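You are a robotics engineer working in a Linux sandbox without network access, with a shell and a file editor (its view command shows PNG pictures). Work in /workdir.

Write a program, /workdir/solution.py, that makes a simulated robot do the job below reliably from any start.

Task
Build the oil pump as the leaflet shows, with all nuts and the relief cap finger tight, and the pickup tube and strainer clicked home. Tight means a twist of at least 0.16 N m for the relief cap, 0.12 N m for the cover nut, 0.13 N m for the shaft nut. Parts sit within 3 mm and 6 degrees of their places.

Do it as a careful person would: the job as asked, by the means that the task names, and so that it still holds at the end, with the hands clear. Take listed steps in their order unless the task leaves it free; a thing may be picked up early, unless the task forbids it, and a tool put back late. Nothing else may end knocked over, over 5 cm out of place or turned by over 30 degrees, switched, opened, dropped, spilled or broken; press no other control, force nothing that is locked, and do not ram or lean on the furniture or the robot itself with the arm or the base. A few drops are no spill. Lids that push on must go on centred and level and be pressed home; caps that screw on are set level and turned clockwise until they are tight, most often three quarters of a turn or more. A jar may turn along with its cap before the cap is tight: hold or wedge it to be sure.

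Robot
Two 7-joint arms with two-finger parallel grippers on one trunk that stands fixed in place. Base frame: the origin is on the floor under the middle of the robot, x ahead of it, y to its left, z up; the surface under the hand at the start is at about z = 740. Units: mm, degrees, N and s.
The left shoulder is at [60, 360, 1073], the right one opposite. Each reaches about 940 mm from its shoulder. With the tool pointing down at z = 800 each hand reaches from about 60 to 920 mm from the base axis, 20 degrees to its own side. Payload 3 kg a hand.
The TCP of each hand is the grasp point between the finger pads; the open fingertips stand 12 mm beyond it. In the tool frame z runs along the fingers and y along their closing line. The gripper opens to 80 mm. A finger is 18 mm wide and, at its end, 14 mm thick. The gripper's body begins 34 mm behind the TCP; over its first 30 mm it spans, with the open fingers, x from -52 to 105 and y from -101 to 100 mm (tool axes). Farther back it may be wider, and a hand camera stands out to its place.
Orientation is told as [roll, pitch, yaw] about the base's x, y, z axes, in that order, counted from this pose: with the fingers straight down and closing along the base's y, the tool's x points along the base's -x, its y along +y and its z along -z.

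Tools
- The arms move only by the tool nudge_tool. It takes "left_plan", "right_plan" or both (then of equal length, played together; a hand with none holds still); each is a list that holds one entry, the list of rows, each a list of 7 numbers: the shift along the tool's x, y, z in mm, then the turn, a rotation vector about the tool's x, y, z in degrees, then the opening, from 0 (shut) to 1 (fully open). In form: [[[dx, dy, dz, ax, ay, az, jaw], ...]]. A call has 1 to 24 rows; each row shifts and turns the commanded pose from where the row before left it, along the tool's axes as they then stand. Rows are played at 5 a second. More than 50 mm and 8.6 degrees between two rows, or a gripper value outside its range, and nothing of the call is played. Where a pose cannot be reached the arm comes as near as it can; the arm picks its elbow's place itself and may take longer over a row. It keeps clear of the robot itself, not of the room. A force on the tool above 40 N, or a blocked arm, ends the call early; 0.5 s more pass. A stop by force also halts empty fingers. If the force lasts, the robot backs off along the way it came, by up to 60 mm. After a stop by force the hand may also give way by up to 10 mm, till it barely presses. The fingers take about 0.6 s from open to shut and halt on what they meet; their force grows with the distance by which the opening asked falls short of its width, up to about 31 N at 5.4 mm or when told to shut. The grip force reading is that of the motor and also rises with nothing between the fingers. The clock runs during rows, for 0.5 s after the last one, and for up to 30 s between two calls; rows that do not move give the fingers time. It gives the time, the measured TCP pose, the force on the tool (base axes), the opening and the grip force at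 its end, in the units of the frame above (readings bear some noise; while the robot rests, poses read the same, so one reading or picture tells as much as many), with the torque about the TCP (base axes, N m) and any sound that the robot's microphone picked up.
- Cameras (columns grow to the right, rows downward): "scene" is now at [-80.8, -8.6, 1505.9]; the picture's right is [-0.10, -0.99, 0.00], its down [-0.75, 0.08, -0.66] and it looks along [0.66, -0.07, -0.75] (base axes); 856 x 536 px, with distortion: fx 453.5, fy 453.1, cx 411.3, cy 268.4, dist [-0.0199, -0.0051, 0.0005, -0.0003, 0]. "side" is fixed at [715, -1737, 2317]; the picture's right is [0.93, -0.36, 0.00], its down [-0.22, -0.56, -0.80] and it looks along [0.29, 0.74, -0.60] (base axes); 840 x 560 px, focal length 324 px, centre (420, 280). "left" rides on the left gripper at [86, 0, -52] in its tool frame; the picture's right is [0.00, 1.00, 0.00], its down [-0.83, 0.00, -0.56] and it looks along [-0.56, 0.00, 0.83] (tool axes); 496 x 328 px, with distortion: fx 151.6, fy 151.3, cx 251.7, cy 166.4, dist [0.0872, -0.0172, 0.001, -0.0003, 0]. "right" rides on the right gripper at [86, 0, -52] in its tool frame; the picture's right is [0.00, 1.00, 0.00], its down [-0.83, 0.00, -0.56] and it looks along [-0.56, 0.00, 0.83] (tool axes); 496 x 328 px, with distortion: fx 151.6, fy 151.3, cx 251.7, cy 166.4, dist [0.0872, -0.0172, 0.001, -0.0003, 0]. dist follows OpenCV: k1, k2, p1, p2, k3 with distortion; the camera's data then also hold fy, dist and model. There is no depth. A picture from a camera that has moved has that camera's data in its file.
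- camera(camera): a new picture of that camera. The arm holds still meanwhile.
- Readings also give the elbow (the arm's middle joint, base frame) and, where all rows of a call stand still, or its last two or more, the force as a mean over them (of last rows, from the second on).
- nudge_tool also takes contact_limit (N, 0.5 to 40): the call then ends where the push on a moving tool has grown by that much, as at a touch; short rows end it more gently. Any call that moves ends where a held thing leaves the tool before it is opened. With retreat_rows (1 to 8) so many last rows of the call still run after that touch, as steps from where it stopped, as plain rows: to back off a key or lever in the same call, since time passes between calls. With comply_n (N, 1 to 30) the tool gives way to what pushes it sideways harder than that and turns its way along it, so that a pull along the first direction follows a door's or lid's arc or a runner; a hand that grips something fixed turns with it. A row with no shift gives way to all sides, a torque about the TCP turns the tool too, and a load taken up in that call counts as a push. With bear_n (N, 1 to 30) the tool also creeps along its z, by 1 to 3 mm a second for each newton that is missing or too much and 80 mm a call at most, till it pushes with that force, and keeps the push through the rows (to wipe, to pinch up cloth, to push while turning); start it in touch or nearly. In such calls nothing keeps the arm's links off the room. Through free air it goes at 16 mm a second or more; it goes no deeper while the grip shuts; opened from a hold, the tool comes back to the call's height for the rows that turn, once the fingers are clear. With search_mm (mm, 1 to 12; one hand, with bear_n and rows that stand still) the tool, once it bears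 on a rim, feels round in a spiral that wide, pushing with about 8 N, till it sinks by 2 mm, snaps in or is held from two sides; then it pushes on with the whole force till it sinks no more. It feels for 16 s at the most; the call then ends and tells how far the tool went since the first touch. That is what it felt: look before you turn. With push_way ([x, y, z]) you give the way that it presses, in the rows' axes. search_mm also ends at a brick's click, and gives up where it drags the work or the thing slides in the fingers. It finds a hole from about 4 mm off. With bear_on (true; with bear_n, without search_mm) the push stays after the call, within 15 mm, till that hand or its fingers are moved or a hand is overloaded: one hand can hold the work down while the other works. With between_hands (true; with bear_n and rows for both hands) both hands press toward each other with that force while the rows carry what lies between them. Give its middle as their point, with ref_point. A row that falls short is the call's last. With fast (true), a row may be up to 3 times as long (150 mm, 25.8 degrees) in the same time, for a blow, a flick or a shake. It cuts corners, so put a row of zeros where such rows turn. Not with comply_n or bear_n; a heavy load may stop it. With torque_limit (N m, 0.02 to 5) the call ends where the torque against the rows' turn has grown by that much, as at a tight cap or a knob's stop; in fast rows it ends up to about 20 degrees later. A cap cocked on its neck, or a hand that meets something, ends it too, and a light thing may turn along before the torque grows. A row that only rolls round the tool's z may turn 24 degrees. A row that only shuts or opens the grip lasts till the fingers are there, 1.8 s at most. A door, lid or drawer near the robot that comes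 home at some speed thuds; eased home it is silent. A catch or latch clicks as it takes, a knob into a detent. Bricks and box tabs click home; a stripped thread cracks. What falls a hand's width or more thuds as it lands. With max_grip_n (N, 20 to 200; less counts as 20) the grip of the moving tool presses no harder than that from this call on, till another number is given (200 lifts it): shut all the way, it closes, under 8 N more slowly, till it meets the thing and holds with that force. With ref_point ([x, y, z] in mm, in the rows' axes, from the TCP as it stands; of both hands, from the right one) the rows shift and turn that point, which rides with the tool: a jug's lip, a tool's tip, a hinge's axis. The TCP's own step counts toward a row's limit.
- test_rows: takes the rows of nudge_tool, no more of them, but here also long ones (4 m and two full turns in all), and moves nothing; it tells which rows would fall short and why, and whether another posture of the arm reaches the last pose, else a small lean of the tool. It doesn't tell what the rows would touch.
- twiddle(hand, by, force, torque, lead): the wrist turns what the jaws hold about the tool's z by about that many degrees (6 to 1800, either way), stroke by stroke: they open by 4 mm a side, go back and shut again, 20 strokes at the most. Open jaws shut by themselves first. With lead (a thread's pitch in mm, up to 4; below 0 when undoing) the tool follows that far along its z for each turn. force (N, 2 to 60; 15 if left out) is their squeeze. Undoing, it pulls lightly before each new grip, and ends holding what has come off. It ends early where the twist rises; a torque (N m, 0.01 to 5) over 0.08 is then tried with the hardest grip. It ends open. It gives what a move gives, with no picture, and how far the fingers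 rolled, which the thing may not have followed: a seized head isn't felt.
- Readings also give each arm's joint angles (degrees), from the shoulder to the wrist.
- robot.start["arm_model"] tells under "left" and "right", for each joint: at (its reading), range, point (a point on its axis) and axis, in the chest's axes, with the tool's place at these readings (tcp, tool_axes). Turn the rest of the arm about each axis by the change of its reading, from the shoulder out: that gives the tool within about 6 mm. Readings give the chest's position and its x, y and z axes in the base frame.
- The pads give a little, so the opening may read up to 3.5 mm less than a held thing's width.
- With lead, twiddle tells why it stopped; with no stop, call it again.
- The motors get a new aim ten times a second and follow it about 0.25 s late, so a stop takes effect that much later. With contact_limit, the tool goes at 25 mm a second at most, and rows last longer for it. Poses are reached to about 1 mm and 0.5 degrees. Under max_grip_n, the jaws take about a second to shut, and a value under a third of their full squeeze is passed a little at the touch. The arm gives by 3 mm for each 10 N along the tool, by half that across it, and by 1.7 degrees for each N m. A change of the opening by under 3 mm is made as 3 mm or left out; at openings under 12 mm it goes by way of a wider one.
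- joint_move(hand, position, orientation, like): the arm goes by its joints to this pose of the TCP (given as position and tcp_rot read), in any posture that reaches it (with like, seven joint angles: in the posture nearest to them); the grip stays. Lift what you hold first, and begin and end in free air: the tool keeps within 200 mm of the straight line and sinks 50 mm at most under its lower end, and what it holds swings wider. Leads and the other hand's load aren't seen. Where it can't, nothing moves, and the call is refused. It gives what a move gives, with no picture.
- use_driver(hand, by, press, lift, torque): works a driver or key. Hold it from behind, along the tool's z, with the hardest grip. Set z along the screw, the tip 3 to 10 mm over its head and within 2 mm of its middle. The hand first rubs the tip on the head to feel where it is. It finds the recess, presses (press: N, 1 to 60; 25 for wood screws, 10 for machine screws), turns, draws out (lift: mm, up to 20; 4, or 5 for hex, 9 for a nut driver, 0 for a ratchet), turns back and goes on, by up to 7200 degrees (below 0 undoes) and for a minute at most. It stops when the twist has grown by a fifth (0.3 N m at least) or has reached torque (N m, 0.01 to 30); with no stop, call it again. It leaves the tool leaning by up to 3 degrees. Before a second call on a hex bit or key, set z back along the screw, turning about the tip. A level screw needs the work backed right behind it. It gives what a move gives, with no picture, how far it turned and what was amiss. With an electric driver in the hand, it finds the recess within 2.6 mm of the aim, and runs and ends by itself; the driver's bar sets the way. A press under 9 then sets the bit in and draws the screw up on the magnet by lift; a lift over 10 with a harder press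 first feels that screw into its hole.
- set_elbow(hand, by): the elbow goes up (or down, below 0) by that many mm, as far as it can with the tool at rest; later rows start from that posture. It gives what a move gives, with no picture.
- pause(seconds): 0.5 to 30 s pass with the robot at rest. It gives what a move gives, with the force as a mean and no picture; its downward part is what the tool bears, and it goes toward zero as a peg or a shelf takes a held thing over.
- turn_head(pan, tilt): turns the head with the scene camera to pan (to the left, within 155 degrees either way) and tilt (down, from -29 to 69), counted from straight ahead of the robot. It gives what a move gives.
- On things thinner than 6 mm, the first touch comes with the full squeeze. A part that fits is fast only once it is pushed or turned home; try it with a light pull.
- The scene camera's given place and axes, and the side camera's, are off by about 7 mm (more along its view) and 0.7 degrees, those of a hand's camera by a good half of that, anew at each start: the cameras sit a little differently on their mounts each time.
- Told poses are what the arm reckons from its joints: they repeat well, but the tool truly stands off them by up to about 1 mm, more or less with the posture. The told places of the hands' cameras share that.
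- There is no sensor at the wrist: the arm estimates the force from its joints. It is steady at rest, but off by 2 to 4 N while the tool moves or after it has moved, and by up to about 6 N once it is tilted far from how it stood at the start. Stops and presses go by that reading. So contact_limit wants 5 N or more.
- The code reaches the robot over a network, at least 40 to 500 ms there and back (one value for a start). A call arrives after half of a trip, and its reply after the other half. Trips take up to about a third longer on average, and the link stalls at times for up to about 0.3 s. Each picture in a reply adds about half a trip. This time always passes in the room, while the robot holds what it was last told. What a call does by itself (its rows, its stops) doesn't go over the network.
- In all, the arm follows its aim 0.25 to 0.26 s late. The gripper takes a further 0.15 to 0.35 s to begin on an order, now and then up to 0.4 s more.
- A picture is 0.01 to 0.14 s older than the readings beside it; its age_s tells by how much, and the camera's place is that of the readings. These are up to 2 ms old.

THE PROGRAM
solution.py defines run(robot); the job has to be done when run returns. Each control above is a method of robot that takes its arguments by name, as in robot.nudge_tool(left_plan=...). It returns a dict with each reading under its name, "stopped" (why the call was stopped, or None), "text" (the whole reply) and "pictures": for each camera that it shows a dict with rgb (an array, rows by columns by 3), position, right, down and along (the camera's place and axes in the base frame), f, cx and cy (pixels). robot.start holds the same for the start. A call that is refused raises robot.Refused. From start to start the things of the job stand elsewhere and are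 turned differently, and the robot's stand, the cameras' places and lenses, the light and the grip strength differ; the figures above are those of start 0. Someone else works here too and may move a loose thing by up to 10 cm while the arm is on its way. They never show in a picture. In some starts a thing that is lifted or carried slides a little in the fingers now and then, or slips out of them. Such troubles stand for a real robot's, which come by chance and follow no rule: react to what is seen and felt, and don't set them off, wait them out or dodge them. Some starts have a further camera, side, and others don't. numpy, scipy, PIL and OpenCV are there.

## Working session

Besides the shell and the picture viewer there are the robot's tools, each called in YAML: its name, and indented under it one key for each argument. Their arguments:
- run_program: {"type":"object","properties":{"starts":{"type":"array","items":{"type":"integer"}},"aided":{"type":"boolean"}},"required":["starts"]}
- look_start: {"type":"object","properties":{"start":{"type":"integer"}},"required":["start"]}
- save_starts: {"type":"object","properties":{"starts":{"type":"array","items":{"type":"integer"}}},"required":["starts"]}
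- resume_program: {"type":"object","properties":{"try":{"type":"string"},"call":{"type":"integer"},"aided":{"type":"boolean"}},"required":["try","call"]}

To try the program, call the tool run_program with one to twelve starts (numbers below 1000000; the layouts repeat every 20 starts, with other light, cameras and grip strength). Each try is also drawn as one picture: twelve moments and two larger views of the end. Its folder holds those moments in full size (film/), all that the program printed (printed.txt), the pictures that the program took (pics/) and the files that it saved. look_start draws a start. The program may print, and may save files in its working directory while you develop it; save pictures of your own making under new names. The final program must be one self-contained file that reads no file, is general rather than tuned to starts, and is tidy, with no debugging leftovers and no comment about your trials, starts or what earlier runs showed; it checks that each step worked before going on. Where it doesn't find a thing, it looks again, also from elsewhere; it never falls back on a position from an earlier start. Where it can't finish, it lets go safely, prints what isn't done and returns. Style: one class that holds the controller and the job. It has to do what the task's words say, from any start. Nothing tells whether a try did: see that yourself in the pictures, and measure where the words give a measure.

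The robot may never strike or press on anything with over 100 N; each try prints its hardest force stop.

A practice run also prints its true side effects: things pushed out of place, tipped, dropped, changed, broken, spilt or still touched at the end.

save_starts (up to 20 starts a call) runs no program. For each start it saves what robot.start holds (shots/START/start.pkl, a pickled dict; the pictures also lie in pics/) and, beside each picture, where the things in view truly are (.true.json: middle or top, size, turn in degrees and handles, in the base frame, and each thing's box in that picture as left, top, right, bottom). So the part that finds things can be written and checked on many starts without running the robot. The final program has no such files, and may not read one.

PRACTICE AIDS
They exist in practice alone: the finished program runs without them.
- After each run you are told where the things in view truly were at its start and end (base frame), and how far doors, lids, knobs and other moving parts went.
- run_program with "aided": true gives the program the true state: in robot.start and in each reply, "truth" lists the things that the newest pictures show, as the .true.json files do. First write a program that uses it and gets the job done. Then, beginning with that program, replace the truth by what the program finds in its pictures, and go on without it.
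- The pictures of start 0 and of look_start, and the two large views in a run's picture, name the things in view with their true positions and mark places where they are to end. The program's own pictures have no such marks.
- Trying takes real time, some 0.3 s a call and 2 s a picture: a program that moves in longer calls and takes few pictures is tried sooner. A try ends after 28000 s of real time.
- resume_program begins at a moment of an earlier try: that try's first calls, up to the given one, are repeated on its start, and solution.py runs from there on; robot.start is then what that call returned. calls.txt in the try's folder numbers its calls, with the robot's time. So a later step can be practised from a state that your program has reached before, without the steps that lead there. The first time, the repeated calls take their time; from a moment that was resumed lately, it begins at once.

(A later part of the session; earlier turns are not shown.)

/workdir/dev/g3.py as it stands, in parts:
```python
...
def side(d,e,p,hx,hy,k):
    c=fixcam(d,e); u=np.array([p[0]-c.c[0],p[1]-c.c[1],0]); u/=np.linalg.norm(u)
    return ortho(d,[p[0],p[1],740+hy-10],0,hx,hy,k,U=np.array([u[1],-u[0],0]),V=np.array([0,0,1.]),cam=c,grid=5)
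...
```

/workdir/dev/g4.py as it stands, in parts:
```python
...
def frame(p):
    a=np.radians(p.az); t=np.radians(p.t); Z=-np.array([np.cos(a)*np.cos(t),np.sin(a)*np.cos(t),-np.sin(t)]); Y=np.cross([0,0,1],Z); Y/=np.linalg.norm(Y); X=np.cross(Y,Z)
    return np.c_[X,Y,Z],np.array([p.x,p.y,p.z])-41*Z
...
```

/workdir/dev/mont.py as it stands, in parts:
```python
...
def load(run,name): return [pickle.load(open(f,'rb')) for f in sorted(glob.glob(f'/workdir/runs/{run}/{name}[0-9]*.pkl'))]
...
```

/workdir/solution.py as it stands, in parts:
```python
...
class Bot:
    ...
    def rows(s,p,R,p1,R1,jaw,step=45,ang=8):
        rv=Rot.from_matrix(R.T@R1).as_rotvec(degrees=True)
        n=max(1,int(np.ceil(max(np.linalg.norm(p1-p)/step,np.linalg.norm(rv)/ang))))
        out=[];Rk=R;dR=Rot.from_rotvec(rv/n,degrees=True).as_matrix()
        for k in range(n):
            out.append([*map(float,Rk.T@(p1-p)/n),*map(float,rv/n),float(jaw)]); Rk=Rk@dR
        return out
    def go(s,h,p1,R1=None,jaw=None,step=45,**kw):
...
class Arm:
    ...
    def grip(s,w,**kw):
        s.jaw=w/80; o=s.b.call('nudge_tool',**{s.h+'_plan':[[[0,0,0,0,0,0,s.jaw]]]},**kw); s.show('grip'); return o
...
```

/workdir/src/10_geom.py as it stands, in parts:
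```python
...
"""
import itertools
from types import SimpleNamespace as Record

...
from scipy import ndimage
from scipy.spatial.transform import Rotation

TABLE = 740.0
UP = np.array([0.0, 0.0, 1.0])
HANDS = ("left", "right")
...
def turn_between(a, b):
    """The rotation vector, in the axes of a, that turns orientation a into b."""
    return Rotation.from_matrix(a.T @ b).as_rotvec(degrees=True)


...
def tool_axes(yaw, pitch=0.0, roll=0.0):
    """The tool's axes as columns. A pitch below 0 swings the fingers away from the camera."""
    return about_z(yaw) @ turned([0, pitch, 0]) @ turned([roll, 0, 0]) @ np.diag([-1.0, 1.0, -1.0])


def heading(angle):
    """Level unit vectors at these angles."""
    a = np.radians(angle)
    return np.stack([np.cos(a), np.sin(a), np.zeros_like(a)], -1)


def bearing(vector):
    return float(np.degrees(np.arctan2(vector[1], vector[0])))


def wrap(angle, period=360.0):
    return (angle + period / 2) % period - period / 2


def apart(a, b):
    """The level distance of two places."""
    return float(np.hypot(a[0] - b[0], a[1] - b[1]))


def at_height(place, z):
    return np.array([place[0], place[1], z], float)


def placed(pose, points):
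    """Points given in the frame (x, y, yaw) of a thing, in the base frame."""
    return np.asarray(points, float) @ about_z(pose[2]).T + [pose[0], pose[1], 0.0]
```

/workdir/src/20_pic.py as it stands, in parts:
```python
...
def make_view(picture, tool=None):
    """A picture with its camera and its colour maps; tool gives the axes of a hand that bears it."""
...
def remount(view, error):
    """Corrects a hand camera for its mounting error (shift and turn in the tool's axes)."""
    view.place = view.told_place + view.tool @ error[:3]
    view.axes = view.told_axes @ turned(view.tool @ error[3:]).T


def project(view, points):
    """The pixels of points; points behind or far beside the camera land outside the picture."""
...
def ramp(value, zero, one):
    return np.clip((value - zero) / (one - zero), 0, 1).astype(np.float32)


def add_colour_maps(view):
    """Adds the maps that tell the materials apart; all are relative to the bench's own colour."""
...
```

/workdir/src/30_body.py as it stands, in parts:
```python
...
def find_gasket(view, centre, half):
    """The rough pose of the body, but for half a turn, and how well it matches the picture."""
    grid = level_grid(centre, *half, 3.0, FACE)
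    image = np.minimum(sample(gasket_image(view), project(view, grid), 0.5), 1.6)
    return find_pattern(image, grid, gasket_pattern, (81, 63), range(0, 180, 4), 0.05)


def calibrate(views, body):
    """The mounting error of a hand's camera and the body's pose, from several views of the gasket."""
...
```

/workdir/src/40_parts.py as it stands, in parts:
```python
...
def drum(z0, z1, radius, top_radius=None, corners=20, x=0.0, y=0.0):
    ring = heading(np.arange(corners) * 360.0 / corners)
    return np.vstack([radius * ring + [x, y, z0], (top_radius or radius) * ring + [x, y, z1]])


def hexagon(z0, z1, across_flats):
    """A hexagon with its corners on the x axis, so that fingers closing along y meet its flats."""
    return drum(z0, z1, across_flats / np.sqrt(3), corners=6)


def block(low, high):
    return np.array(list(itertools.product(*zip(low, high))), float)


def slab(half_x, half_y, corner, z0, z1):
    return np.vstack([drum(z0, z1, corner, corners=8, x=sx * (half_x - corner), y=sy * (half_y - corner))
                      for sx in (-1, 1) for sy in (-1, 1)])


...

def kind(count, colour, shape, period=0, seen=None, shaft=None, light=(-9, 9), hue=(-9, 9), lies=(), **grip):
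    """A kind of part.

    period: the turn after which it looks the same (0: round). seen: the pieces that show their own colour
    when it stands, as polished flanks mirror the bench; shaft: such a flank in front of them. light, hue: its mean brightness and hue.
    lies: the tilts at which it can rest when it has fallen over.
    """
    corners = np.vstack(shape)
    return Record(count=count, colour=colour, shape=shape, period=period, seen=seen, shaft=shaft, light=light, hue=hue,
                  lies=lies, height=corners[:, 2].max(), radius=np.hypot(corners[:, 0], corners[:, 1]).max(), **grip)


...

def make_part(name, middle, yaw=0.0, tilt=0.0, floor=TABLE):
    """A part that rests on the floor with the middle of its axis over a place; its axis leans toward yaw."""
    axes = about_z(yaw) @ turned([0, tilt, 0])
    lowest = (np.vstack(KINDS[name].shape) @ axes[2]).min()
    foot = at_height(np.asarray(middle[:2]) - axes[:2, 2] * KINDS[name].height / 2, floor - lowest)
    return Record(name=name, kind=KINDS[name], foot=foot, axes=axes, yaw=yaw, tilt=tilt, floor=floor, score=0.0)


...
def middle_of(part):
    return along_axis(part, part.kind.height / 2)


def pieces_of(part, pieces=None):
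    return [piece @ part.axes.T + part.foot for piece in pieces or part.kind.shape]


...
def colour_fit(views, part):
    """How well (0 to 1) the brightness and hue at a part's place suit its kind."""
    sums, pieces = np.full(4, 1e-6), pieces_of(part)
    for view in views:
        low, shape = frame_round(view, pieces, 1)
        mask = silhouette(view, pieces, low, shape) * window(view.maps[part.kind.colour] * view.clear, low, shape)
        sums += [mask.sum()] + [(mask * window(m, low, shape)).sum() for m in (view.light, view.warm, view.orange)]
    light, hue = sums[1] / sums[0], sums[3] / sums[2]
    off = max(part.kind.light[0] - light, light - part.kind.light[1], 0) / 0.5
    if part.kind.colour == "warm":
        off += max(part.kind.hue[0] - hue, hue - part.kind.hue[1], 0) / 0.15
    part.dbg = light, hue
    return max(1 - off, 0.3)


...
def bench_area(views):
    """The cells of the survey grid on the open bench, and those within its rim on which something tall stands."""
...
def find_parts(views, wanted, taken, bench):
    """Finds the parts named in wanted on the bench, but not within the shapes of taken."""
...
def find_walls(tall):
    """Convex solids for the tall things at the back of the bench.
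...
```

View /workdir/v/a.png

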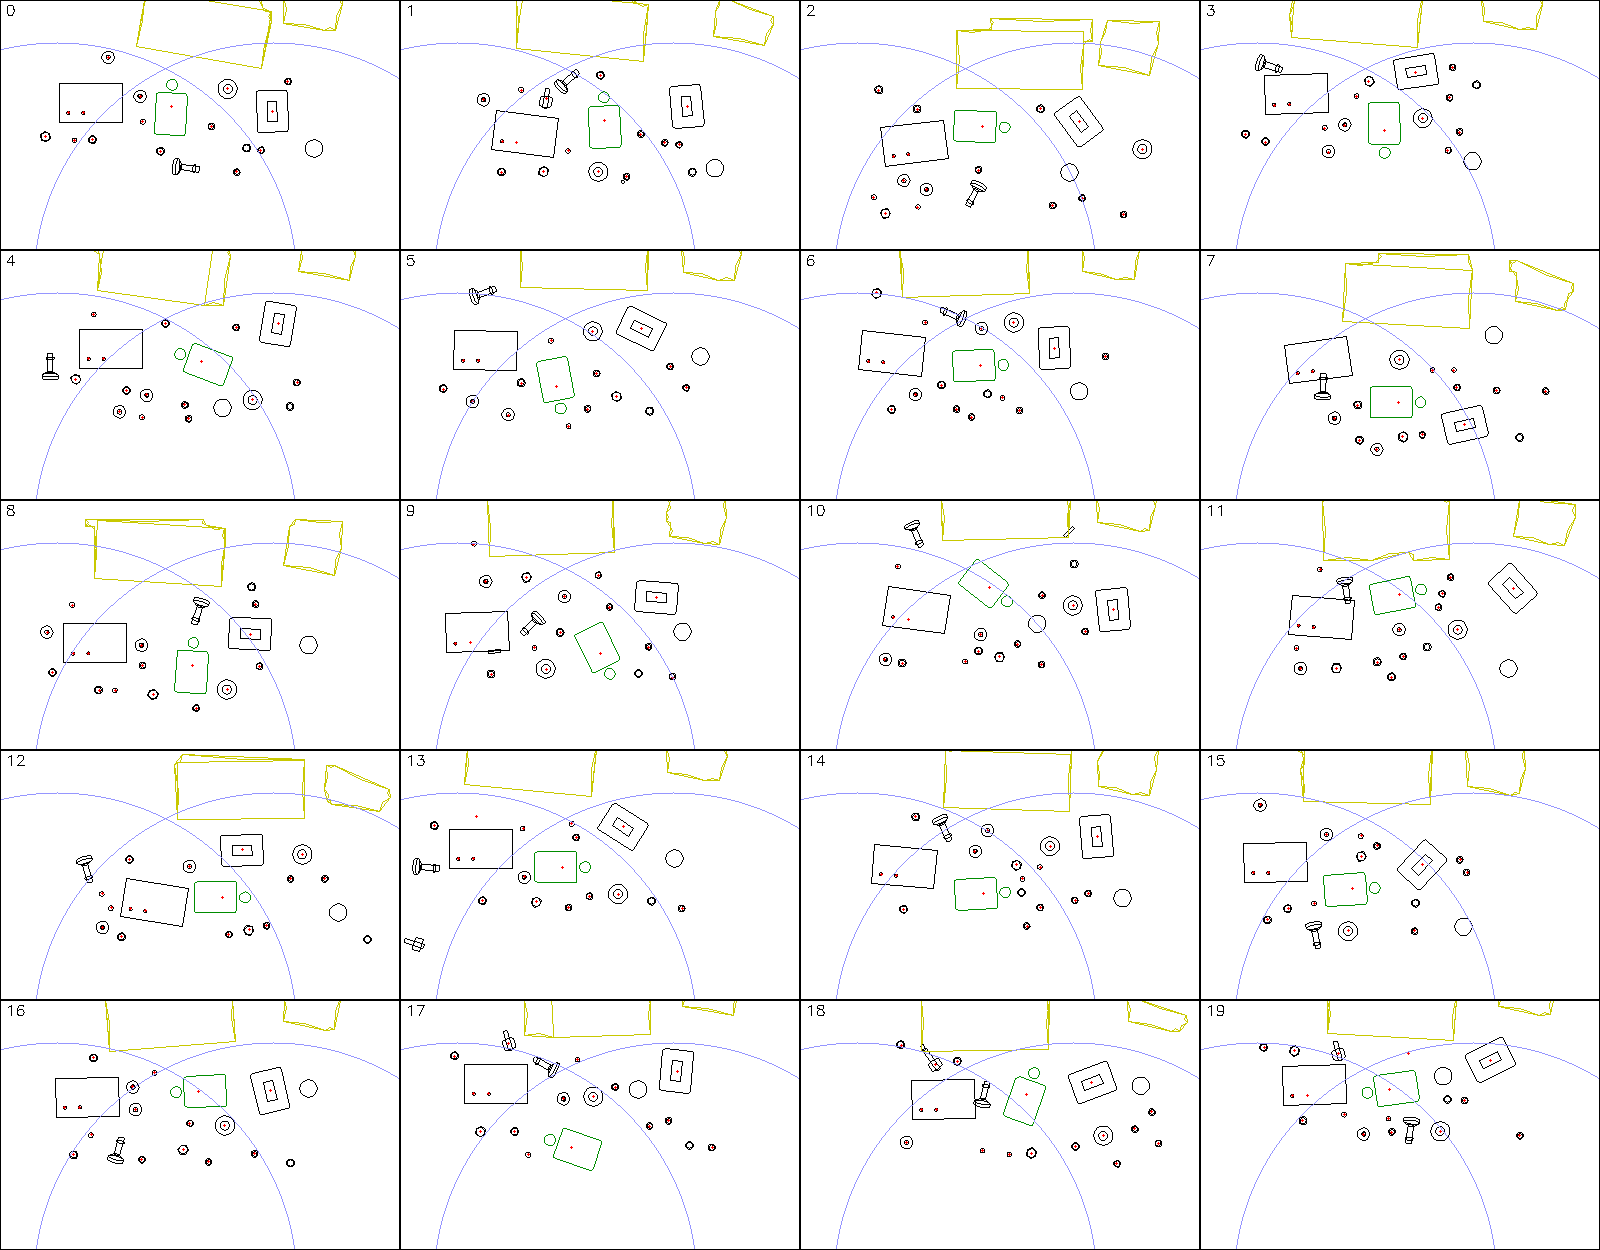

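```bash
cd /workdir && python - <<'E'
import pickle,numpy as np
st=pickle.load(open('shots/0/start.pkl','rb'))
print([k for k in st])
for h in ('left','right'):
    m=st['arm_model'][h]
    for k in m: print(h,k,np.round(m[k],2).tolist())
E
grep -h -A3 "test_rows" runs/0*/calls.txt | head -20; grep -rh "reach" runs/0*/printed.txt | sort | uniq | cut -c1-400 | head -12; grep -rhi "stopped\|heard" runs/0*/printed.txt | cut -c1-260 | sed 's/[0-9.-]\+/N/g' | sort | uniq -c | sort -rn | head -12
```

```text
['stopped', 'text', 'clock', 'left_position', 'left_tcp_rot', 'left_contact_force', 'left_moment', 'left_grip_width', 'left_grasp_force', 'left_joint angles', 'left_elbow', 'right_position', 'right_tcp_rot', 'right_contact_force', 'right_moment', 'right_grip_width', 'right_grasp_force', 'right_joint angles', 'right_elbow', 'chest position', 'chest axes', 'head pan, tilt', 'pictures', 'arm_model']
left at [9.49, 3.68, 5.19, 115.29, -0.36, 61.02, 14.77]
left range [[-164.0, 164.0], [-99.0, 99.0], [-164.0, 164.0], [6.0, 174.0], [-164.0, 164.0], [-33.0, 179.0], [-209.0, 119.0]]
left point [[60.0, 360.0, 0.0], [60.0, 360.0, 0.0], [80.0, 356.7, 315.3], [159.6, 335.8, 310.1], [523.2, 239.9, 196.4], [523.2, 239.9, 196.4], [608.3, 217.3, 89.4]]
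left axis [[0.0, 0.0, -1.0], [0.16, 0.99, 0.0], [-0.06, 0.01, -1.0], [0.25, 0.97, -0.01], [-0.85, 0.22, 0.48], [0.26, 0.97, -0.0], [-0.0, 0.0, 1.0]]
103 128.6 s test_rows
--
496 651.0 s test_rows
497 651.0 s test_rows
498 651.1 s test_rows
499 654.5 s nudge_tool
500 654.5 s camera
501 654.7 s camera
test every row is in reach
{'stopped': None, 'text': 'every row is in reach', 'every row is in reach': '', 'pictures': {}}
    159 #N nudge_tool Ns pics=[] stopped=None
     51 #N camera Ns pics=['right'] stopped=None
     28 #N camera Ns pics=['left'] stopped=None
     15 [('stopped', None), ('clock', N), ('stops so far', 'N, the hardest at N N')]
     15 #N pause Ns pics=[] stopped=None
      8    #N insert stopped in row N (left hand): touch l [N, N, N] [N, N, N] F[N, N, N] M[N, N, N] wN gN jN N tN 
      6    #N insert stopped in row N (right hand): touch r [N, N, N] [N, N, N] F[N, N, N] M[N, N, N] wN gN jN N tN 
      5    #N inc stopped in row N (right hand): the arm was blocked (forearm on the other arm) r [N, N, N] [N, N, N] F[N, N, N] M[N, N, N] wN gN jN N tN 
      3 #N nudge STOP stopped in row N (left hand): touch    insert l [N, N, N] [N, N, N] F[N, N, N] M[N, N, N] wN gN jN N tN ['stops so far: N, the hardest at N N']
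      2 [('stopped', None), ('clock', N), ('heard', 'snap'), ('stops so far', 'N, the hardest at N N')]
      2 ['stopped', 'text', 'clock', 'left_position', 'left_tcp_rot', 'left_contact_force', 'left_moment', 'left_grip_width', 'left_grasp_force', 'left_joint angles', 'left_elbow', 'right_position', 'right_tcp_rot', 'right_contact_force', 'right_moment', 'right_grip_w
      2 #N nudge STOP stopped in row N (left hand): the force on the tool changed by as much as was asked; the commanded pose now lies on the row's line, as far along as the tool got    insert l [N, N, N] [N, N, N] F[N, N, N] M[N, N,Traceback (most recent call last):
  File "<stdin>", line 6, in <module>
    return _wrapfunc(a, 'round', decimals=decimals, out=out)
    return _wrapit(obj, method, *args, **kwds)
    result = getattr(arr, method)(*args, **kwds)
numpy._core._exceptions._UFuncOutputCastingError: Cannot cast ufunc 'multiply' output from dtype('float64') to dtype('bool') with casting rule 'same_kind'
```

```bash
cd /workdir && cat dev/e15.py dev/e16.py dev/e13.py; ls runs; ls runs/019*; tail -5 runs/019*/calls.txt | cut -c1-300
```

```text
def tr(b,cam,names):
    o=b.call('camera',camera=cam); print('  T',[(t['name'][:9],t['centre'],t['foot_top_z'],t['yaw'],t['tilt']) for t in o['truth'] if any(n in t['name'] for n in names)])
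def run(robot):
    b=Bot(robot); b.call('pause',seconds=.5); L=Arm(b,'left'); R=Arm(b,'right')
    N=['tube','strainer','body']
    az=-98.3; t=45; tl=12.9
    U=Rz(az)@[np.cos(np.radians(tl)),0,-np.sin(np.radians(tl))]; C=np.array([441.3,-71.6,758.9])-36*U
    Rp=Ryaw(az+180,t); p=C-3*Rp[:,2]
    L.to([450,50,930],Ryaw(40,10)); L.to(p-110*Rp[:,2]+[0,0,30],Rp,tag='pre'); L.look('t0')
    L.fine(p-45*Rp[:,2]); L.look('t1')
    L.to(p,step=10,contact_limit=10,tag='at'); L.look('t2'); L.grip(0); L.look('t3'); tr(b,'left',N)
    L.z(820); L.look('t4'); tr(b,'left',N); L.z(950)
    beta=90-tl-t
    Ri=Ryaw(0,-beta); P=B(15,33)+[0,-.8,0]
    L.to([500,50,970],Ryaw(40,0)); L.to(P+[0,0,804+77+25]-3*Ri[:,2],Ri,tag='over'); L.look('t5'); tr(b,'left',N)
    L.fine(P+[0,0,804+77+6]-3*Ri[:,2]); L.look('t6'); tr(b,'left',N)
    L.to(P+[0,0,804+77-16]-3*Ri[:,2],step=1.5,contact_limit=7,tag='insert'); L.look('t7'); tr(b,'left',N)
    for k in range(8):
        L.to(L.p-[0,0,1.5],hold=2,tag='push'); tr(b,'left',N)
        if L.rd('contact_force')[2]>28: break
    L.look('t8'); L.grip(70); tr(b,'left',N); L.to(L.p-60*Ri[:,2]); L.look('t9')
def tr(b,cam,names):
    o=b.call('camera',camera=cam); print('  T',[(t['name'][:9],t['centre'],t['foot_top_z'],t['yaw'],t['tilt']) for t in o['truth'] if any(n in t['name'] for n in names)])
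def run(robot):
    b=Bot(robot); b.call('pause',seconds=.5); L=Arm(b,'left'); R=Arm(b,'right')
    N=['tube','strainer']
    for k in range(8):
        o=L.to(L.p-[0,0,2],hold=2,tag='push'); tr(b,'left',N); print([ (k,v) for k,v in o.items() if not k.startswith(('left','right','chest','head','text','pictures','truth'))])
        if L.rd('contact_force')[2]>28: break
    print(o['text'])
    L.look('t8'); L.grip(70); tr(b,'left',N); L.to(L.p-70*L.R[:,2]); L.to([500,300,980],0)
    R.travel([505,-496],0,jaw=1,zs=950); R.fine([505,-496,790]); R.look('s0'); R.z(753.5); R.grip(0); R.look('s1'); R.z(800); R.look('s2'); tr(b,'right',N)
    R.travel([636.6,12.4],0,zs=930); R.fine([636.6,12.4,894]); R.look('s3'); tr(b,'right',N)
    R.to([*R.p[:2],870],step=1.5,contact_limit=7,tag='insert'); R.look('s4'); tr(b,'right',N)
    for k in range(10):
        o=R.to(R.p-[0,0,2],hold=2,tag='push'); tr(b,'right',N); print([ (k,v) for k,v in o.items() if not k.startswith(('left','right','chest','head','text','pictures','truth'))])
        if R.rd('contact_force')[2]>28: break
    R.grip(76); R.z(930); R.look('s5'); tr(b,'right',N)
def tr(b,cam,names):
    o=b.call('camera',camera=cam); print('  T',[(t['name'][:9],t['centre'],t['foot_top_z'],t['yaw'],t['tilt']) for t in o['truth'] if any(n in t['name'] for n in names)])
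def run(robot):
    b=Bot(robot); b.call('pause',seconds=.5); L=Arm(b,'left'); R=Arm(b,'right')
    N=['drive','shaft nut']
    S=np.array([602.7,-19,850])
    def nutpose(y): return S,Ryaw(y,-20)
    R.grip(33)
    Rh=Ryaw(-90,-58); u=Rz(-90)@[1,0,0]; p=S*[1,1,0]+[0,0,822]-33*u-Rh@[0,0,12]
    L.to(L.p-Rh[:,2]*15); L.to(p-Rh[:,2]*10)
    L.to(p+Rh[:,2]*8,step=2,contact_limit=6,tag='touch')
    L.to(L.p+Rh[:,2]*6,tag='press'); tr(b,'right',N)
    for k in range(10):
        R.to(*nutpose(125),jaw=33/80); R.grip(0)
        for y in(105,85,65):
            o=R.to(*nutpose(y),torque_limit=.3,tag='stroke'); tr(b,'right',N)
            if o['stopped']: break
        if o['stopped'] or R.rd('grip_width')>19.3: break
        R.grip(33)
    y=R2rpy(R.R)[2]
    for k in range(1,7):
        R.to(*nutpose(y-3*k),hold=2,tag='inc'); tr(b,'right',N)
    L.show('L')
    R.grip(33); L.to(L.p-Rh[:,2]*100); tr(b,'right',N)
    R.z(920); L.z(980); L.to([500,250,980],0,jaw=1); R.to([560,-400,950],0)
002_start0
003_start0
004_start0
005_start0
006_start0
007_start0
008_start0
009_start0
010_start0
011_start0
012_start0
013_start0
014_start0
015_start0
016_start0
017_start0
018_start0
019_start0
020_start20
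020_start21
020_start22
020_start23
020_start24
020_start25
020_start26
020_start27
020_start28
020_start29
021_start30
021_start31
021_start32
021_start33
021_start34
021_start35
021_start36
021_start37
021_start38
021_start39
calls.txt
film
film.png
pics
printed.txt
s0.pkl
s1.pkl
s2.pkl
s3.pkl
s4.pkl
s5.pkl
solution.py
t8.pkl
681 805.1 s camera
682 807.2 s nudge_tool
683 808.2 s nudge_tool
684 808.3 s camera
685 808.4 s camera
```

```bash
cd /workdir && python - <<'E'
import re
p='src/10_geom.py'; s=open(p).read()
s=s.replace("from scipy.spatial.transform import Rotation","from scipy.spatial import ConvexHull\nfrom scipy.spatial.transform import Rotation")
s=s.replace("import itertools\n","import functools\nimport itertools\n")
open(p,'w').write(s)
p='src/40_parts.py'; s=open(p).read()
a=s.index("def kind("); b=s.index("def make_part")
s=s[:a]+'''def kind(count, colour, shape, grip=(0, 0, 0, 0), period=0, flats=10, seen=None, shaft=None, light=(-9, 9),
         hue=(-9, 9), lies=(), aside=(0, 0)):
    """A kind of part.

    grip: the height of the TCP over its foot, the width that reads, and the openings to take it and to let it go.
    aside: how far beside its axis it is taken. flats: the turn between two ways to take it.
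    period: the turn after which its silhouette is the same (0: round).
    seen: the pieces that show their own colour when it stands, as polished flanks mirror the bench;
    shaft: such a flank in front of them. light, hue: the ranges of its mean brightness and hue.
    lies: the tilts at which it can rest when it has fallen over.
    """
    corners = np.vstack(shape)
    return Record(count=count, colour=colour, shape=shape, period=period, flats=flats, seen=seen, shaft=shaft,
                  light=light, hue=hue, lies=lies, hold=np.array([*aside, grip[0] - PAD]), width=grip[1],
                  opening=grip[2], release=grip[3], height=corners[:, 2].max(),
                  radius=np.hypot(corners[:, 0], corners[:, 1]).max())


PAD = 4.0  # how far beyond the TCP a part's hold lies
BRASS, COPPER = (0.0, 0.27), (0.3, 0.7)
KINDS = {
    "rack": kind(1, "warm", [block((-105, -65, 0), (105, 65, 14))], period=180),
    "dowel": kind(2, "grey", [drum(0, 42, 5)], (42, 8.8, 30, 17), seen=[drum(40, 42, 4.7)], lies=(90,)),
    "short gear": kind(1, "grey", [drum(8, 32, 20.5), drum(0, 66, 7)], (64, 13.5, 36, 24), period=36,
                       seen=[drum(30, 32, 17.5), drum(64, 66, 7)], shaft=[drum(32, 56, 7)], lies=(90, 113)),
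    "long gear": kind(1, "grey", [drum(8, 32, 20.5), drum(0, 85, 7), drum(85, 100, 5)], (80, 10.9, 36, 24), period=36,
                      flats=180, seen=[drum(30, 32, 17.5), drum(84, 100, 5.5)], shaft=[drum(32, 76, 7)], lies=(90, 103)),
    "plunger": kind(1, "warm", [drum(0, 26, 8)], (31, 14.3, 36, 24), hue=BRASS, lies=(90,)),
    "spring": kind(1, "blue", [drum(0, 36, 7.5)], (38, 13.5, 36, 24), lies=(90,)),
    "relief cap": kind(1, "grey", [hexagon(0, 21, 30), drum(21, 31, 14, 12)], (23, 29.5, 52, 43), period=60, flats=60,
                       seen=[hexagon(19, 21, 30), drum(21, 31, 14, 12)], light=(-9, -0.35), lies=(90, 180)),
    "cover": kind(1, "grey", [slab(70, 52, 8, 0, 10), block((-33, -16, 10), (33, 16, 22)), drum(10, 24, 13, x=15, y=33)],
                  (25, 61.9, 80, 76), period=180, flats=180, light=(0.1, 9), aside=(15, 15)),
    "bush": kind(2, "warm", [drum(0, 17, 10), drum(17, 25, 13)], (30, 25, 46, 36), hue=COPPER, lies=(80, 180)),
    "cover nut": kind(4, "grey", [drum(0, 3, 11), hexagon(3, 11, 16)], (16.5, 15.5, 38, 26), flats=60,
                      light=(-0.3, 9), lies=(180,)),
    "drive gear": kind(1, "grey", [drum(0, 10, 32), drum(10, 20, 15)], (24, 29.6, 50, 40), light=(-9, -0.15), lies=(180,)),
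    "shaft nut": kind(1, "warm", [drum(0, 3, 13), hexagon(3, 11, 19)], (16.5, 18.5, 42, 31), flats=60, hue=BRASS,
                      lies=(180,)),
    "tube": kind(1, "warm", [drum(0, 60, 9), drum(13, 16, 13), drum(60, 72, 9, 26.5), drum(72, 82, 26.5)],
                 (81, 52, 76, 68), hue=BRASS, lies=(77.1, 180)),
    "strainer": kind(1, "grey", [drum(0, 12, 29)], (14, 56.7, 78, 74), light=(0.0, 9)),
}


'''+s[b:]
s=s.replace("    part.dbg = light, hue\n","")
open(p,'w').write(s)
E
cat > src/50_room.py <<'E'

# --------------------------------------------------------------------------- room for the gripper
# A pose of the tool is an array of x, y, z, yaw, pitch and roll. Its yaw follows the wrist beyond a half turn.

SIDE = {"left": 1, "right": -1}
CAMERA = np.array([86.0, 0.0, -52.0])
HAND_PIECES = [block((-21, -101, -64), (21, 101, -34.5)), block((-33, -101, -110), (33, 101, -50)),
               block((-53, -17, -110), (-21, 17, -44)), block((21, -22, -85), (106, 22, -44)),
               drum(-270, -110, 58, corners=10)]
BODY_PIECES = ([slab(70, 52, 8, TABLE, FACE), drum(TABLE, FACE, 18, x=RELIEF[0]), drum(FACE, 790.1, 12, x=RELIEF[0])]
               + [drum(FACE, 803, 5, x=x, y=y) for x, y in STUDS])


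def pose_at(place, yaw, pitch=0.0):
    return np.array([*place, yaw, pitch, 0.0])


def axes_of(pose):
    return tool_axes(*pose[3:])


def shifted(pose, shift):
    return pose + [*shift, 0, 0, 0]


def yawed(pose, angle):
    return pose + [0, 0, 0, angle, 0, 0]


def steps_along(poses, length, turn):
    """The poses, with so many more between them that no step is longer or turns further than this."""
    path = [poses[0]]
    for a, b in zip(poses, poses[1:]):
        count = max(np.linalg.norm((b - a)[:3]) / length, np.linalg.norm((b - a)[3:]) / turn)
        path += list(np.linspace(a, b, int(np.ceil(count - 1e-6)) + 1)[1:])
    return path


def rows_along(path, jaw):
    return [[*axes_of(a).T @ (b - a)[:3], *turn_between(axes_of(a), axes_of(b)), jaw] for a, b in zip(path, path[1:])]


def shoulder(hand):
    return np.array([60.0, 360.0 * SIDE[hand], 1073.0])


def strain(hand, pose):
    """How awkward a pose is for an arm; infinite where the arm's length or its last joint rule it out."""
    fingers = axes_of(pose)[:, 2]
    out = pose[:3] - 207 * fingers - shoulder(hand)
    stretch = np.hypot(np.linalg.norm(np.cross(out, fingers)) - 88, out @ fingers)
    twist = SIDE[hand] * (pose[3] - bearing(out))
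    if stretch > 715 or not -195 < twist < 105:
        return np.inf
    return float(ramp(stretch, 560, 715) ** 2 + 2 * ramp(stretch, 300, 150)) + 0.4 * ((twist + 45) / 150) ** 4


def finger_pieces(opening, sides=(1, -1)):
    """The fingers in the tool's frame."""
    y = opening / 2
    tip = block((-9, y, -8), (9, y + 14, 12))
    shank = np.vstack([block((-9, y + 4, -6), (9, y + 17, -6)), block((-11, y + 16, -35), (11, y + 33, -35))])
    return [piece * [1, side, 1] for piece in (tip, shank) for side in sides]


def skin(pieces, step):
    """Points about a step apart on the faces of convex pieces."""
    points = list(pieces)
    for piece in pieces:
        for a, b, c in piece[ConvexHull(piece).simplices]:
            count = int(np.ptp([a, b, c], axis=0).max() / step * 1.5) + 1
            u, v = np.array(np.triu_indices(count + 1))[..., None] / count
            points.append(a + v * (b - a) + u * (c - b))
    points = np.vstack(points)
    return points[np.unique(np.rint(points / step), axis=0, return_index=True)[1]]


FINGER_SKIN = skin(finger_pieces(0, [1]), 3.5)
HAND_SKIN = np.vstack([skin(HAND_PIECES[:4], 8), skin(HAND_PIECES[4:], 25)])


def gripper_points(opening):
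    finger = FINGER_SKIN + [0, opening / 2, 0]
    return np.vstack([finger, finger * [1, -1, 1], HAND_SKIN])


def solid(corners, margin=0.0):
    """A convex obstacle that reaches down to the bench, as its faces and its box."""
    corners = np.vstack([corners, corners * [1, 1, 0] + (TABLE - 20) * UP])
    faces = np.unique(ConvexHull(corners).equations.round(5), axis=0) - [0, 0, 0, margin]
    return Record(faces=faces, low=corners.min(0) - margin, high=corners.max(0) + margin)


def gaps(points, pose, solids, horizon=20.0):
    """The gaps, up to the horizon, from points in the tool's frame to each solid and, last, to the bench."""
    points = points @ axes_of(pose).T + pose[:3]
    points = points[np.argsort(points[:, 2])]
    low, high, found = points.min(0) - horizon, points.max(0) + horizon, [horizon]
    for body in solids:
        if (body.low < high).all() and (body.high > low).all():
            near = points[:np.searchsorted(points[:, 2], body.high[2] + horizon)]
            near = near[((near > body.low - horizon) & (near < body.high + horizon)).all(1)]
            if len(near):
                found.append((near @ body.faces[:, :3].T + body.faces[:, 3]).max(1).min())
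    return np.array(found + [points[0, 2] - TABLE])


def crowding(points, pose, solids):
    """How tight the room is at a pose; infinite where something is touched."""
    found = gaps(points, pose, solids)
    return np.inf if found[:-1].min() < 1.5 or found[-1] < 0.5 else float(np.exp(-found[:-1] / 5).sum())


def hide_gripper(view, opening, load=()):
    """Marks what the gripper and the pieces that it holds cover in its own camera's picture."""
    covered = np.zeros(view.clear.shape, np.uint8)
    palm = [block((-21, y, -36), (21, y + 50, -34.5)) for y in range(-100, 100, 50)]
    for piece in finger_pieces(opening) + palm + list(load):
        corners = project(view, piece @ view.tool.T + view.tcp)
        cv2.fillConvexPoly(covered, cv2.convexHull(corners.astype(np.int32)), 1)
    view.clear = 1 - cv2.dilate(covered, np.ones((7, 7), np.uint8)).astype(np.float32)
    view.clear[-22:] = 0


def grip_pose(part, yaw, pitch):
    """The pose at which the tool takes a part, with the fingertips clear of what it rests on."""
    axes = tool_axes(yaw, pitch)
    place = part.foot + part.axes @ part.kind.hold - PAD * axes[:, 2]
    place[2] = max(place[2], part.floor + 1.5 + np.abs(axes[2]) @ [9, 0, 12])
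    return pose_at(place, yaw, pitch)


def turns_to(yaw, period):
    """All yaws of the wrist that are a whole number of periods from this one."""
    return wrap(yaw, period) + period * np.arange(-(270 // period) - 1, 270 // period + 2)
E
cat > src/70_control.py <<'E'

# --------------------------------------------------------------------------- the controller and the job

class Mishap(Exception):
    """A step did not work out; it can be tried again."""


class PumpBuilder:
    """Drives the robot and builds the pump."""

    def __init__(self, robot):
        self.robot, self.state = robot, robot.start
        self.opening = {hand: self.reading(hand, "grip_width") for hand in HANDS}
        self.mount = {hand: np.zeros(6) for hand in HANDS}
        self.held = dict.fromkeys(HANDS)
        self.parked, self.rest_angles = set(), {}
        self.body, self.bench, self.sounds = None, None, ""
        self.walls, self.loose, self.fitted = [], [], []

    # ----------------------------------------------------------------------- moving

    def call(self, control, **arguments):
        """Runs a control that gives readings and returns why it was stopped, if it was."""
        self.state = getattr(self.robot, control)(**arguments)
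        self.sounds += str(self.state.get("heard", ""))
        return self.state["stopped"]

    def reading(self, hand, name):
        return np.array(self.state[f"{hand}_{name}"], float)

    def pose(self, hand):
        place, (roll, pitch, yaw) = self.reading(hand, "position"), self.reading(hand, "tcp_rot")
        wrist = bearing(place - shoulder(hand)) + SIDE[hand] * self.reading(hand, "joint angles")[6]
        return np.array([*place, wrist + wrap(yaw - wrist), pitch, roll])

    def play(self, hand, rows, **options):
        """Plays rows of any number and returns why they were stopped, if they were."""
        self.parked.discard(hand)
        for first in range(0, len(rows), 24):
            batch = np.array(rows[first:first + 24], float)
            self.opening[hand] = 80 * batch[-1, 6]
            stopped = self.call("nudge_tool", **{f"{hand}_plan": [batch.tolist()]}, **options)
            if stopped:
                return stopped
        return None

    def move(self, hand, *poses, opening=None, step=45.0, turn=8.0, **options):
        jaw = (self.opening[hand] if opening is None else opening) / 80
        return self.play(hand, rows_along(steps_along([self.pose(hand), *poses], step, turn), jaw), **options)

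    def shift(self, hand, vector, **options):
        return self.move(hand, shifted(self.pose(hand), vector), **options)

    def set_jaws(self, hand, opening):
        self.play(hand, [[0] * 6 + [opening / 80]])

    def settle(self, hand, goal):
        """Moves to a nearby pose and takes out what the joints' friction leaves of the way."""
        self.move(hand, goal)
        for _ in range(4):
            now = self.pose(hand)
            if apart(now, goal) < 0.35 and np.abs(goal - now)[2:].max() < 0.8:
                break
            self.move(hand, now + 0.7 * (goal - now))

    def pump_pieces(self):
        return [placed(self.body, piece) for piece in BODY_PIECES + [p for seat in self.fitted for p in seat.pieces]]

    def obstacles(self, hand, but=None):
        """The solids that a hand has to keep clear of, among them the other hand at rest."""
        other = block((230, -410 * SIDE[hand], 985), (360, -640 * SIDE[hand], 1400))
        resting = Record(faces=ConvexHull(other).equations, low=other.min(0), high=other.max(0))
        return ([resting] + self.walls + [solid(piece) for piece in (self.pump_pieces() if self.body is not None else [])]
                + [solid(piece, 1.5) for part in self.loose if part is not but for piece in pieces_of(part)])

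    def outline(self, hand, opening=None):
        """Points on a gripper and on what it holds, in the tool's frame."""
        if self.held[hand]:
            return np.vstack([gripper_points(self.held[hand].kind.width), skin(pieces_of(self.held[hand]), 6)])
        return gripper_points(max(self.opening[hand], opening or 0))

    def route(self, hand, start, goal, points, solids):
        """The poses of the shortest clear way: straight, or up, across and down, if need be drawn back."""
        ways = [[start, goal]]
        for back, z in itertools.product((0, 60, 140), np.arange(max(start[2], goal[2]), 1040, 20)):
            ends = [shifted(end, (z - end[2]) * UP) for end in (start, goal)]
            ways.append([ends[0], *(shifted(end, (-back, 0, 0)) for end in ends if back), ends[1]])
        for least in (10, 2):
            for way in ways:
                path = steps_along(way, 20, 10)
                if (all(gaps(points, pose, solids).min() >= least for pose in [path[-1], *path])
                        and all(strain(hand, pose) < np.inf for pose in path[1:])):
                    return [*way, goal]
        raise Mishap("no clear way for the arm")

    def travel(self, hand, goal, opening=None):
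        """Takes a hand to a pose through free air, once the other hand is at rest."""
        self.park(HANDS[hand == "left"])
        self.cross(hand, goal, opening)

    def cross(self, hand, goal, opening=None):
        way = self.route(hand, self.pose(hand), goal, self.outline(hand, opening), self.obstacles(hand))
        stopped = self.move(hand, *way, opening=opening)
        if stopped or np.linalg.norm((self.pose(hand) - goal)[:3]) > 12:
            raise Mishap(f"the {hand} arm did not arrive: {stopped}")

    def park(self, hand):
        """Takes a hand to its side, out of the other's way, and its arm back to its usual posture."""
        if hand in self.parked:
            return
        rest = pose_at((300, 520 * SIDE[hand], 1000), 0)
        self.cross(hand, rest)
        angles = self.rest_angles.setdefault(hand, self.reading(hand, "joint angles"))
        if np.abs(self.reading(hand, "joint angles") - angles).max() > 20:
            self.call("joint_move", hand=hand, position=rest[:3].tolist(), orientation=[0, 0, 0], like=angles.tolist())
        self.parked.add(hand)

    # ----------------------------------------------------------------------- looking

    def look(self, hand):
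        pose, load = self.pose(hand), self.held[hand]
        view = make_view(self.robot.camera(camera=hand)["pictures"][hand], axes_of(pose))
        view.tcp, view.hand = pose[:3], hand
        remount(view, self.mount[hand])
        hide_gripper(view, self.reading(hand, "grip_width"), pieces_of(load) if load else ())
        return add_colour_maps(view)

    def look_at(self, hand, place, height, yaw, back=0.0, opening=None):
        """A picture from as near as there is room to this height over a place, this yaw and this far back."""
        points, solids = self.outline(hand, opening), self.obstacles(hand)
        changes = itertools.product(range(-270, 271, 15), range(0, 200, 15), range(0, 200, 15))
        for turn, further, higher in sorted(changes, key=lambda c: 0.25 * abs(c[0]) + c[1] + 0.7 * c[2]):
            camera = place + (height + higher) * UP - (back + further) * heading(yaw + turn)
            pose = pose_at(camera - tool_axes(yaw + turn) @ CAMERA, yaw + turn)
            if strain(hand, pose) < 1.2 and gaps(points, pose, solids).min() > 11:
                self.travel(hand, pose, opening)
                return self.look(hand)
        return None

    def scan(self, hands, rows):
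        """Pictures of the bench from above, each hand on its own side."""
        views = []
        for hand in hands:
            for column, y in enumerate((420, 210, 0) if hand == "left" else (-620, -410, -200)):
                for x in rows[::(-1) ** column]:
                    views.append(self.look_at(hand, np.array([x, y, TABLE]), 240, -90 * SIDE[hand] * (x > 700)))
        return [view for view in views if view]

    def map_bench(self, views):
        self.bench, tall = bench_area(views)
        self.walls = [solid(wall, 8) for wall in find_walls(tall)]

    def calibrate_cameras(self, views):
        """Finds the body and, from its gasket, how each hand's camera sits on its mount."""
        guesses = sorted((find_gasket(view, (600, -100), (330, 450)) for view in views), key=lambda guess: -guess[1])
        for body, _ in guesses[:3]:
            centre, self.body, shares = at_height(body, FACE), body, []
            for hand in sorted(HANDS, key=lambda hand: apart(shoulder(hand), centre)):
                yaw = bearing(centre - shoulder(hand))
                close = [self.look_at(hand, centre, height, yaw + turn, back)
                         for turn, height, back in ((0, 200, 0), (0, 130, 90), (80, 130, 30), (-80, 130, 30))]
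                close = [view for view in close if view]
                start = self.body if shares else find_gasket(close[1], centre, (45, 45))[0]
                self.mount[hand], found, share = calibrate(close, start)
                self.body = self.body if shares else found
                shares.append(share)
            if min(shares) > 0.7:
                return
        raise Mishap("the pump's body was not found")

    def first_survey(self):
        """Finds the body, the bench's free room and the parts."""
        views = self.scan(HANDS, (265, 435))
        self.map_bench(views)
        for hand in HANDS:
            self.park(hand)
        scene = add_colour_maps(make_view(self.robot.camera(camera="scene")["pictures"]["scene"]))
        self.calibrate_cameras([scene] + views[1::3])
        for view in views:
            remount(view, self.mount[view.hand])
        views += self.scan(HANDS[::-1], (605, 760))
        self.map_bench(views)
        wanted = [name for name, sort in KINDS.items() for _ in range(sort.count)]
        self.loose = find_parts(views, wanted, [self.pump_pieces()], self.bench)
E
cat > dev/hook.py <<'E'

import pickle, time, traceback
class Spy:
    """wraps the robot: logs calls, saves pictures"""
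    def __init__(s,robot): s.r=robot; s.start=robot.start; s.n=0; s.last=robot.start; s.tag='x'; s.truth=None; s.Refused=robot.Refused; s.log=open('log.txt','w'); s.job=None
    def __getattr__(s,name):
        def f(**kw):
            o=getattr(s.r,name)(**kw); s.n+=1
            if 'left_position' in o:
                s.last=o; hs=[h for h in HANDS if h+'_plan' in kw or kw.get('hand')==h] or HANDS
                for h in hs:
                    ex={k:v for k,v in kw.items() if not k.endswith('_plan') and k!='hand'}
                    extra=[l[:200] for l in o["text"].split("\n") if not l.startswith(("left","right","chest","head","clock","stopped","stops so"))]
                    st=(o['stopped'] or '').replace("the force on the tool changed by as much as was asked","touch").split("; the commanded")[0]
                    print(f"#{s.n} t{o['clock']} {name[:5]}{len(kw.get(h+'_plan',[[]])[0])} {h[0]} {o[h+'_position']} {o[h+'_tcp_rot']} F{o[h+'_contact_force']} M{o[h+'_moment'][2]} w{o[h+'_grip_width']} j7 {o[h+'_joint angles'][6]}",ex or '',st,extra or '',file=s.log,flush=True)
            elif name=='camera':
                h=kw['camera']; d=dict(o['pictures'][h]); d['read']={k:v for k,v in s.last.items() if k not in('pictures','arm_model','text','truth')}; d['truth']=s.truth=o.get('truth'); d['hand']=h
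                j=s.job; d['mount']=j.mount.get(h); d['body']=j.body; d['held']=slim(j.held.get(h)); d['loose']=[slim(p) for p in j.loose]; d['nfit']=len(j.fitted)
                pickle.dump(d,open(f'{s.n:04d}_{s.tag}.pkl','wb')); print(f'#{s.n} camera {h} {s.tag}',file=s.log,flush=True)
            else: print(f'#{s.n} {name}',o['text'][:300].replace('\n',' | '),file=s.log,flush=True)
            return o
        return f
def slim(p): return p and {k:v for k,v in vars(p).items() if k!='kind'}
E
cat > dev/c2.py <<'E'
def run(robot):
    spy=Spy(robot); j=PumpBuilder(spy); spy.job=j; t0=time.process_time()
    spy.tag='survey'; j.first_survey()
    print('survey done',j.state['clock'],time.process_time()-t0,j.body.round(1),[(p.name,p.tilt,round(p.score,2)) for p in j.loose if p.score<.5 or p.tilt], len(j.loose))
    rng=np.random.default_rng(int(j.body[0]*10))
    for k,part in enumerate(j.loose):
        if part.name=='rack': continue
        opts=[]
        for hand in HANDS:
            S=j.obstacles(hand,part); pts=gripper_points(part.kind.opening)
            for yaw in turns_to(part.yaw,180 if part.tilt else part.kind.flats):
                for pitch in ((45,0) if part.tilt else (0,)):
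                    g=grip_pose(part,yaw,pitch); c=strain(hand,g)
                    if c<np.inf: c+=crowding(pts,g,S)+(pitch==0)+rng.random()*.3
                    if c<np.inf: opts.append((c,hand,g))
        if not opts: print('no grip',part.name,middle_of(part)); continue
        c,hand,g=min(opts,key=lambda o:o[0]); top=np.vstack(pieces_of(part))[:,2].max()
        try:
            spy.tag=f'nadir{k}_'+part.name.replace(' ','-'); j.look_at(hand,at_height(middle_of(part),top),70+part.kind.radius*.7,g[3],10+part.kind.radius*.4,part.kind.opening)
            spy.tag=f'hover{k}_'+part.name.replace(' ','-'); j.travel(hand,shifted(g,(top+27-g[2])*UP)); j.look(hand)
        except Mishap as m: print('MISHAP',part.name,m,g.round(0))
    print('end',j.state['clock'],time.process_time()-t0)
E
cat > mk.sh <<'E'
#!/bin/bash
cd /workdir; cat src/[1-8]*.py "$@" > solution.py; python -c "import solution"
E
chmod +x mk.sh; ./mk.sh dev/hook.py dev/c2.py && python - <<'E'
import solution as s,time,numpy as np
print(len(s.FINGER_SKIN),len(s.HAND_SKIN))
E
```

```text
343 1945
```

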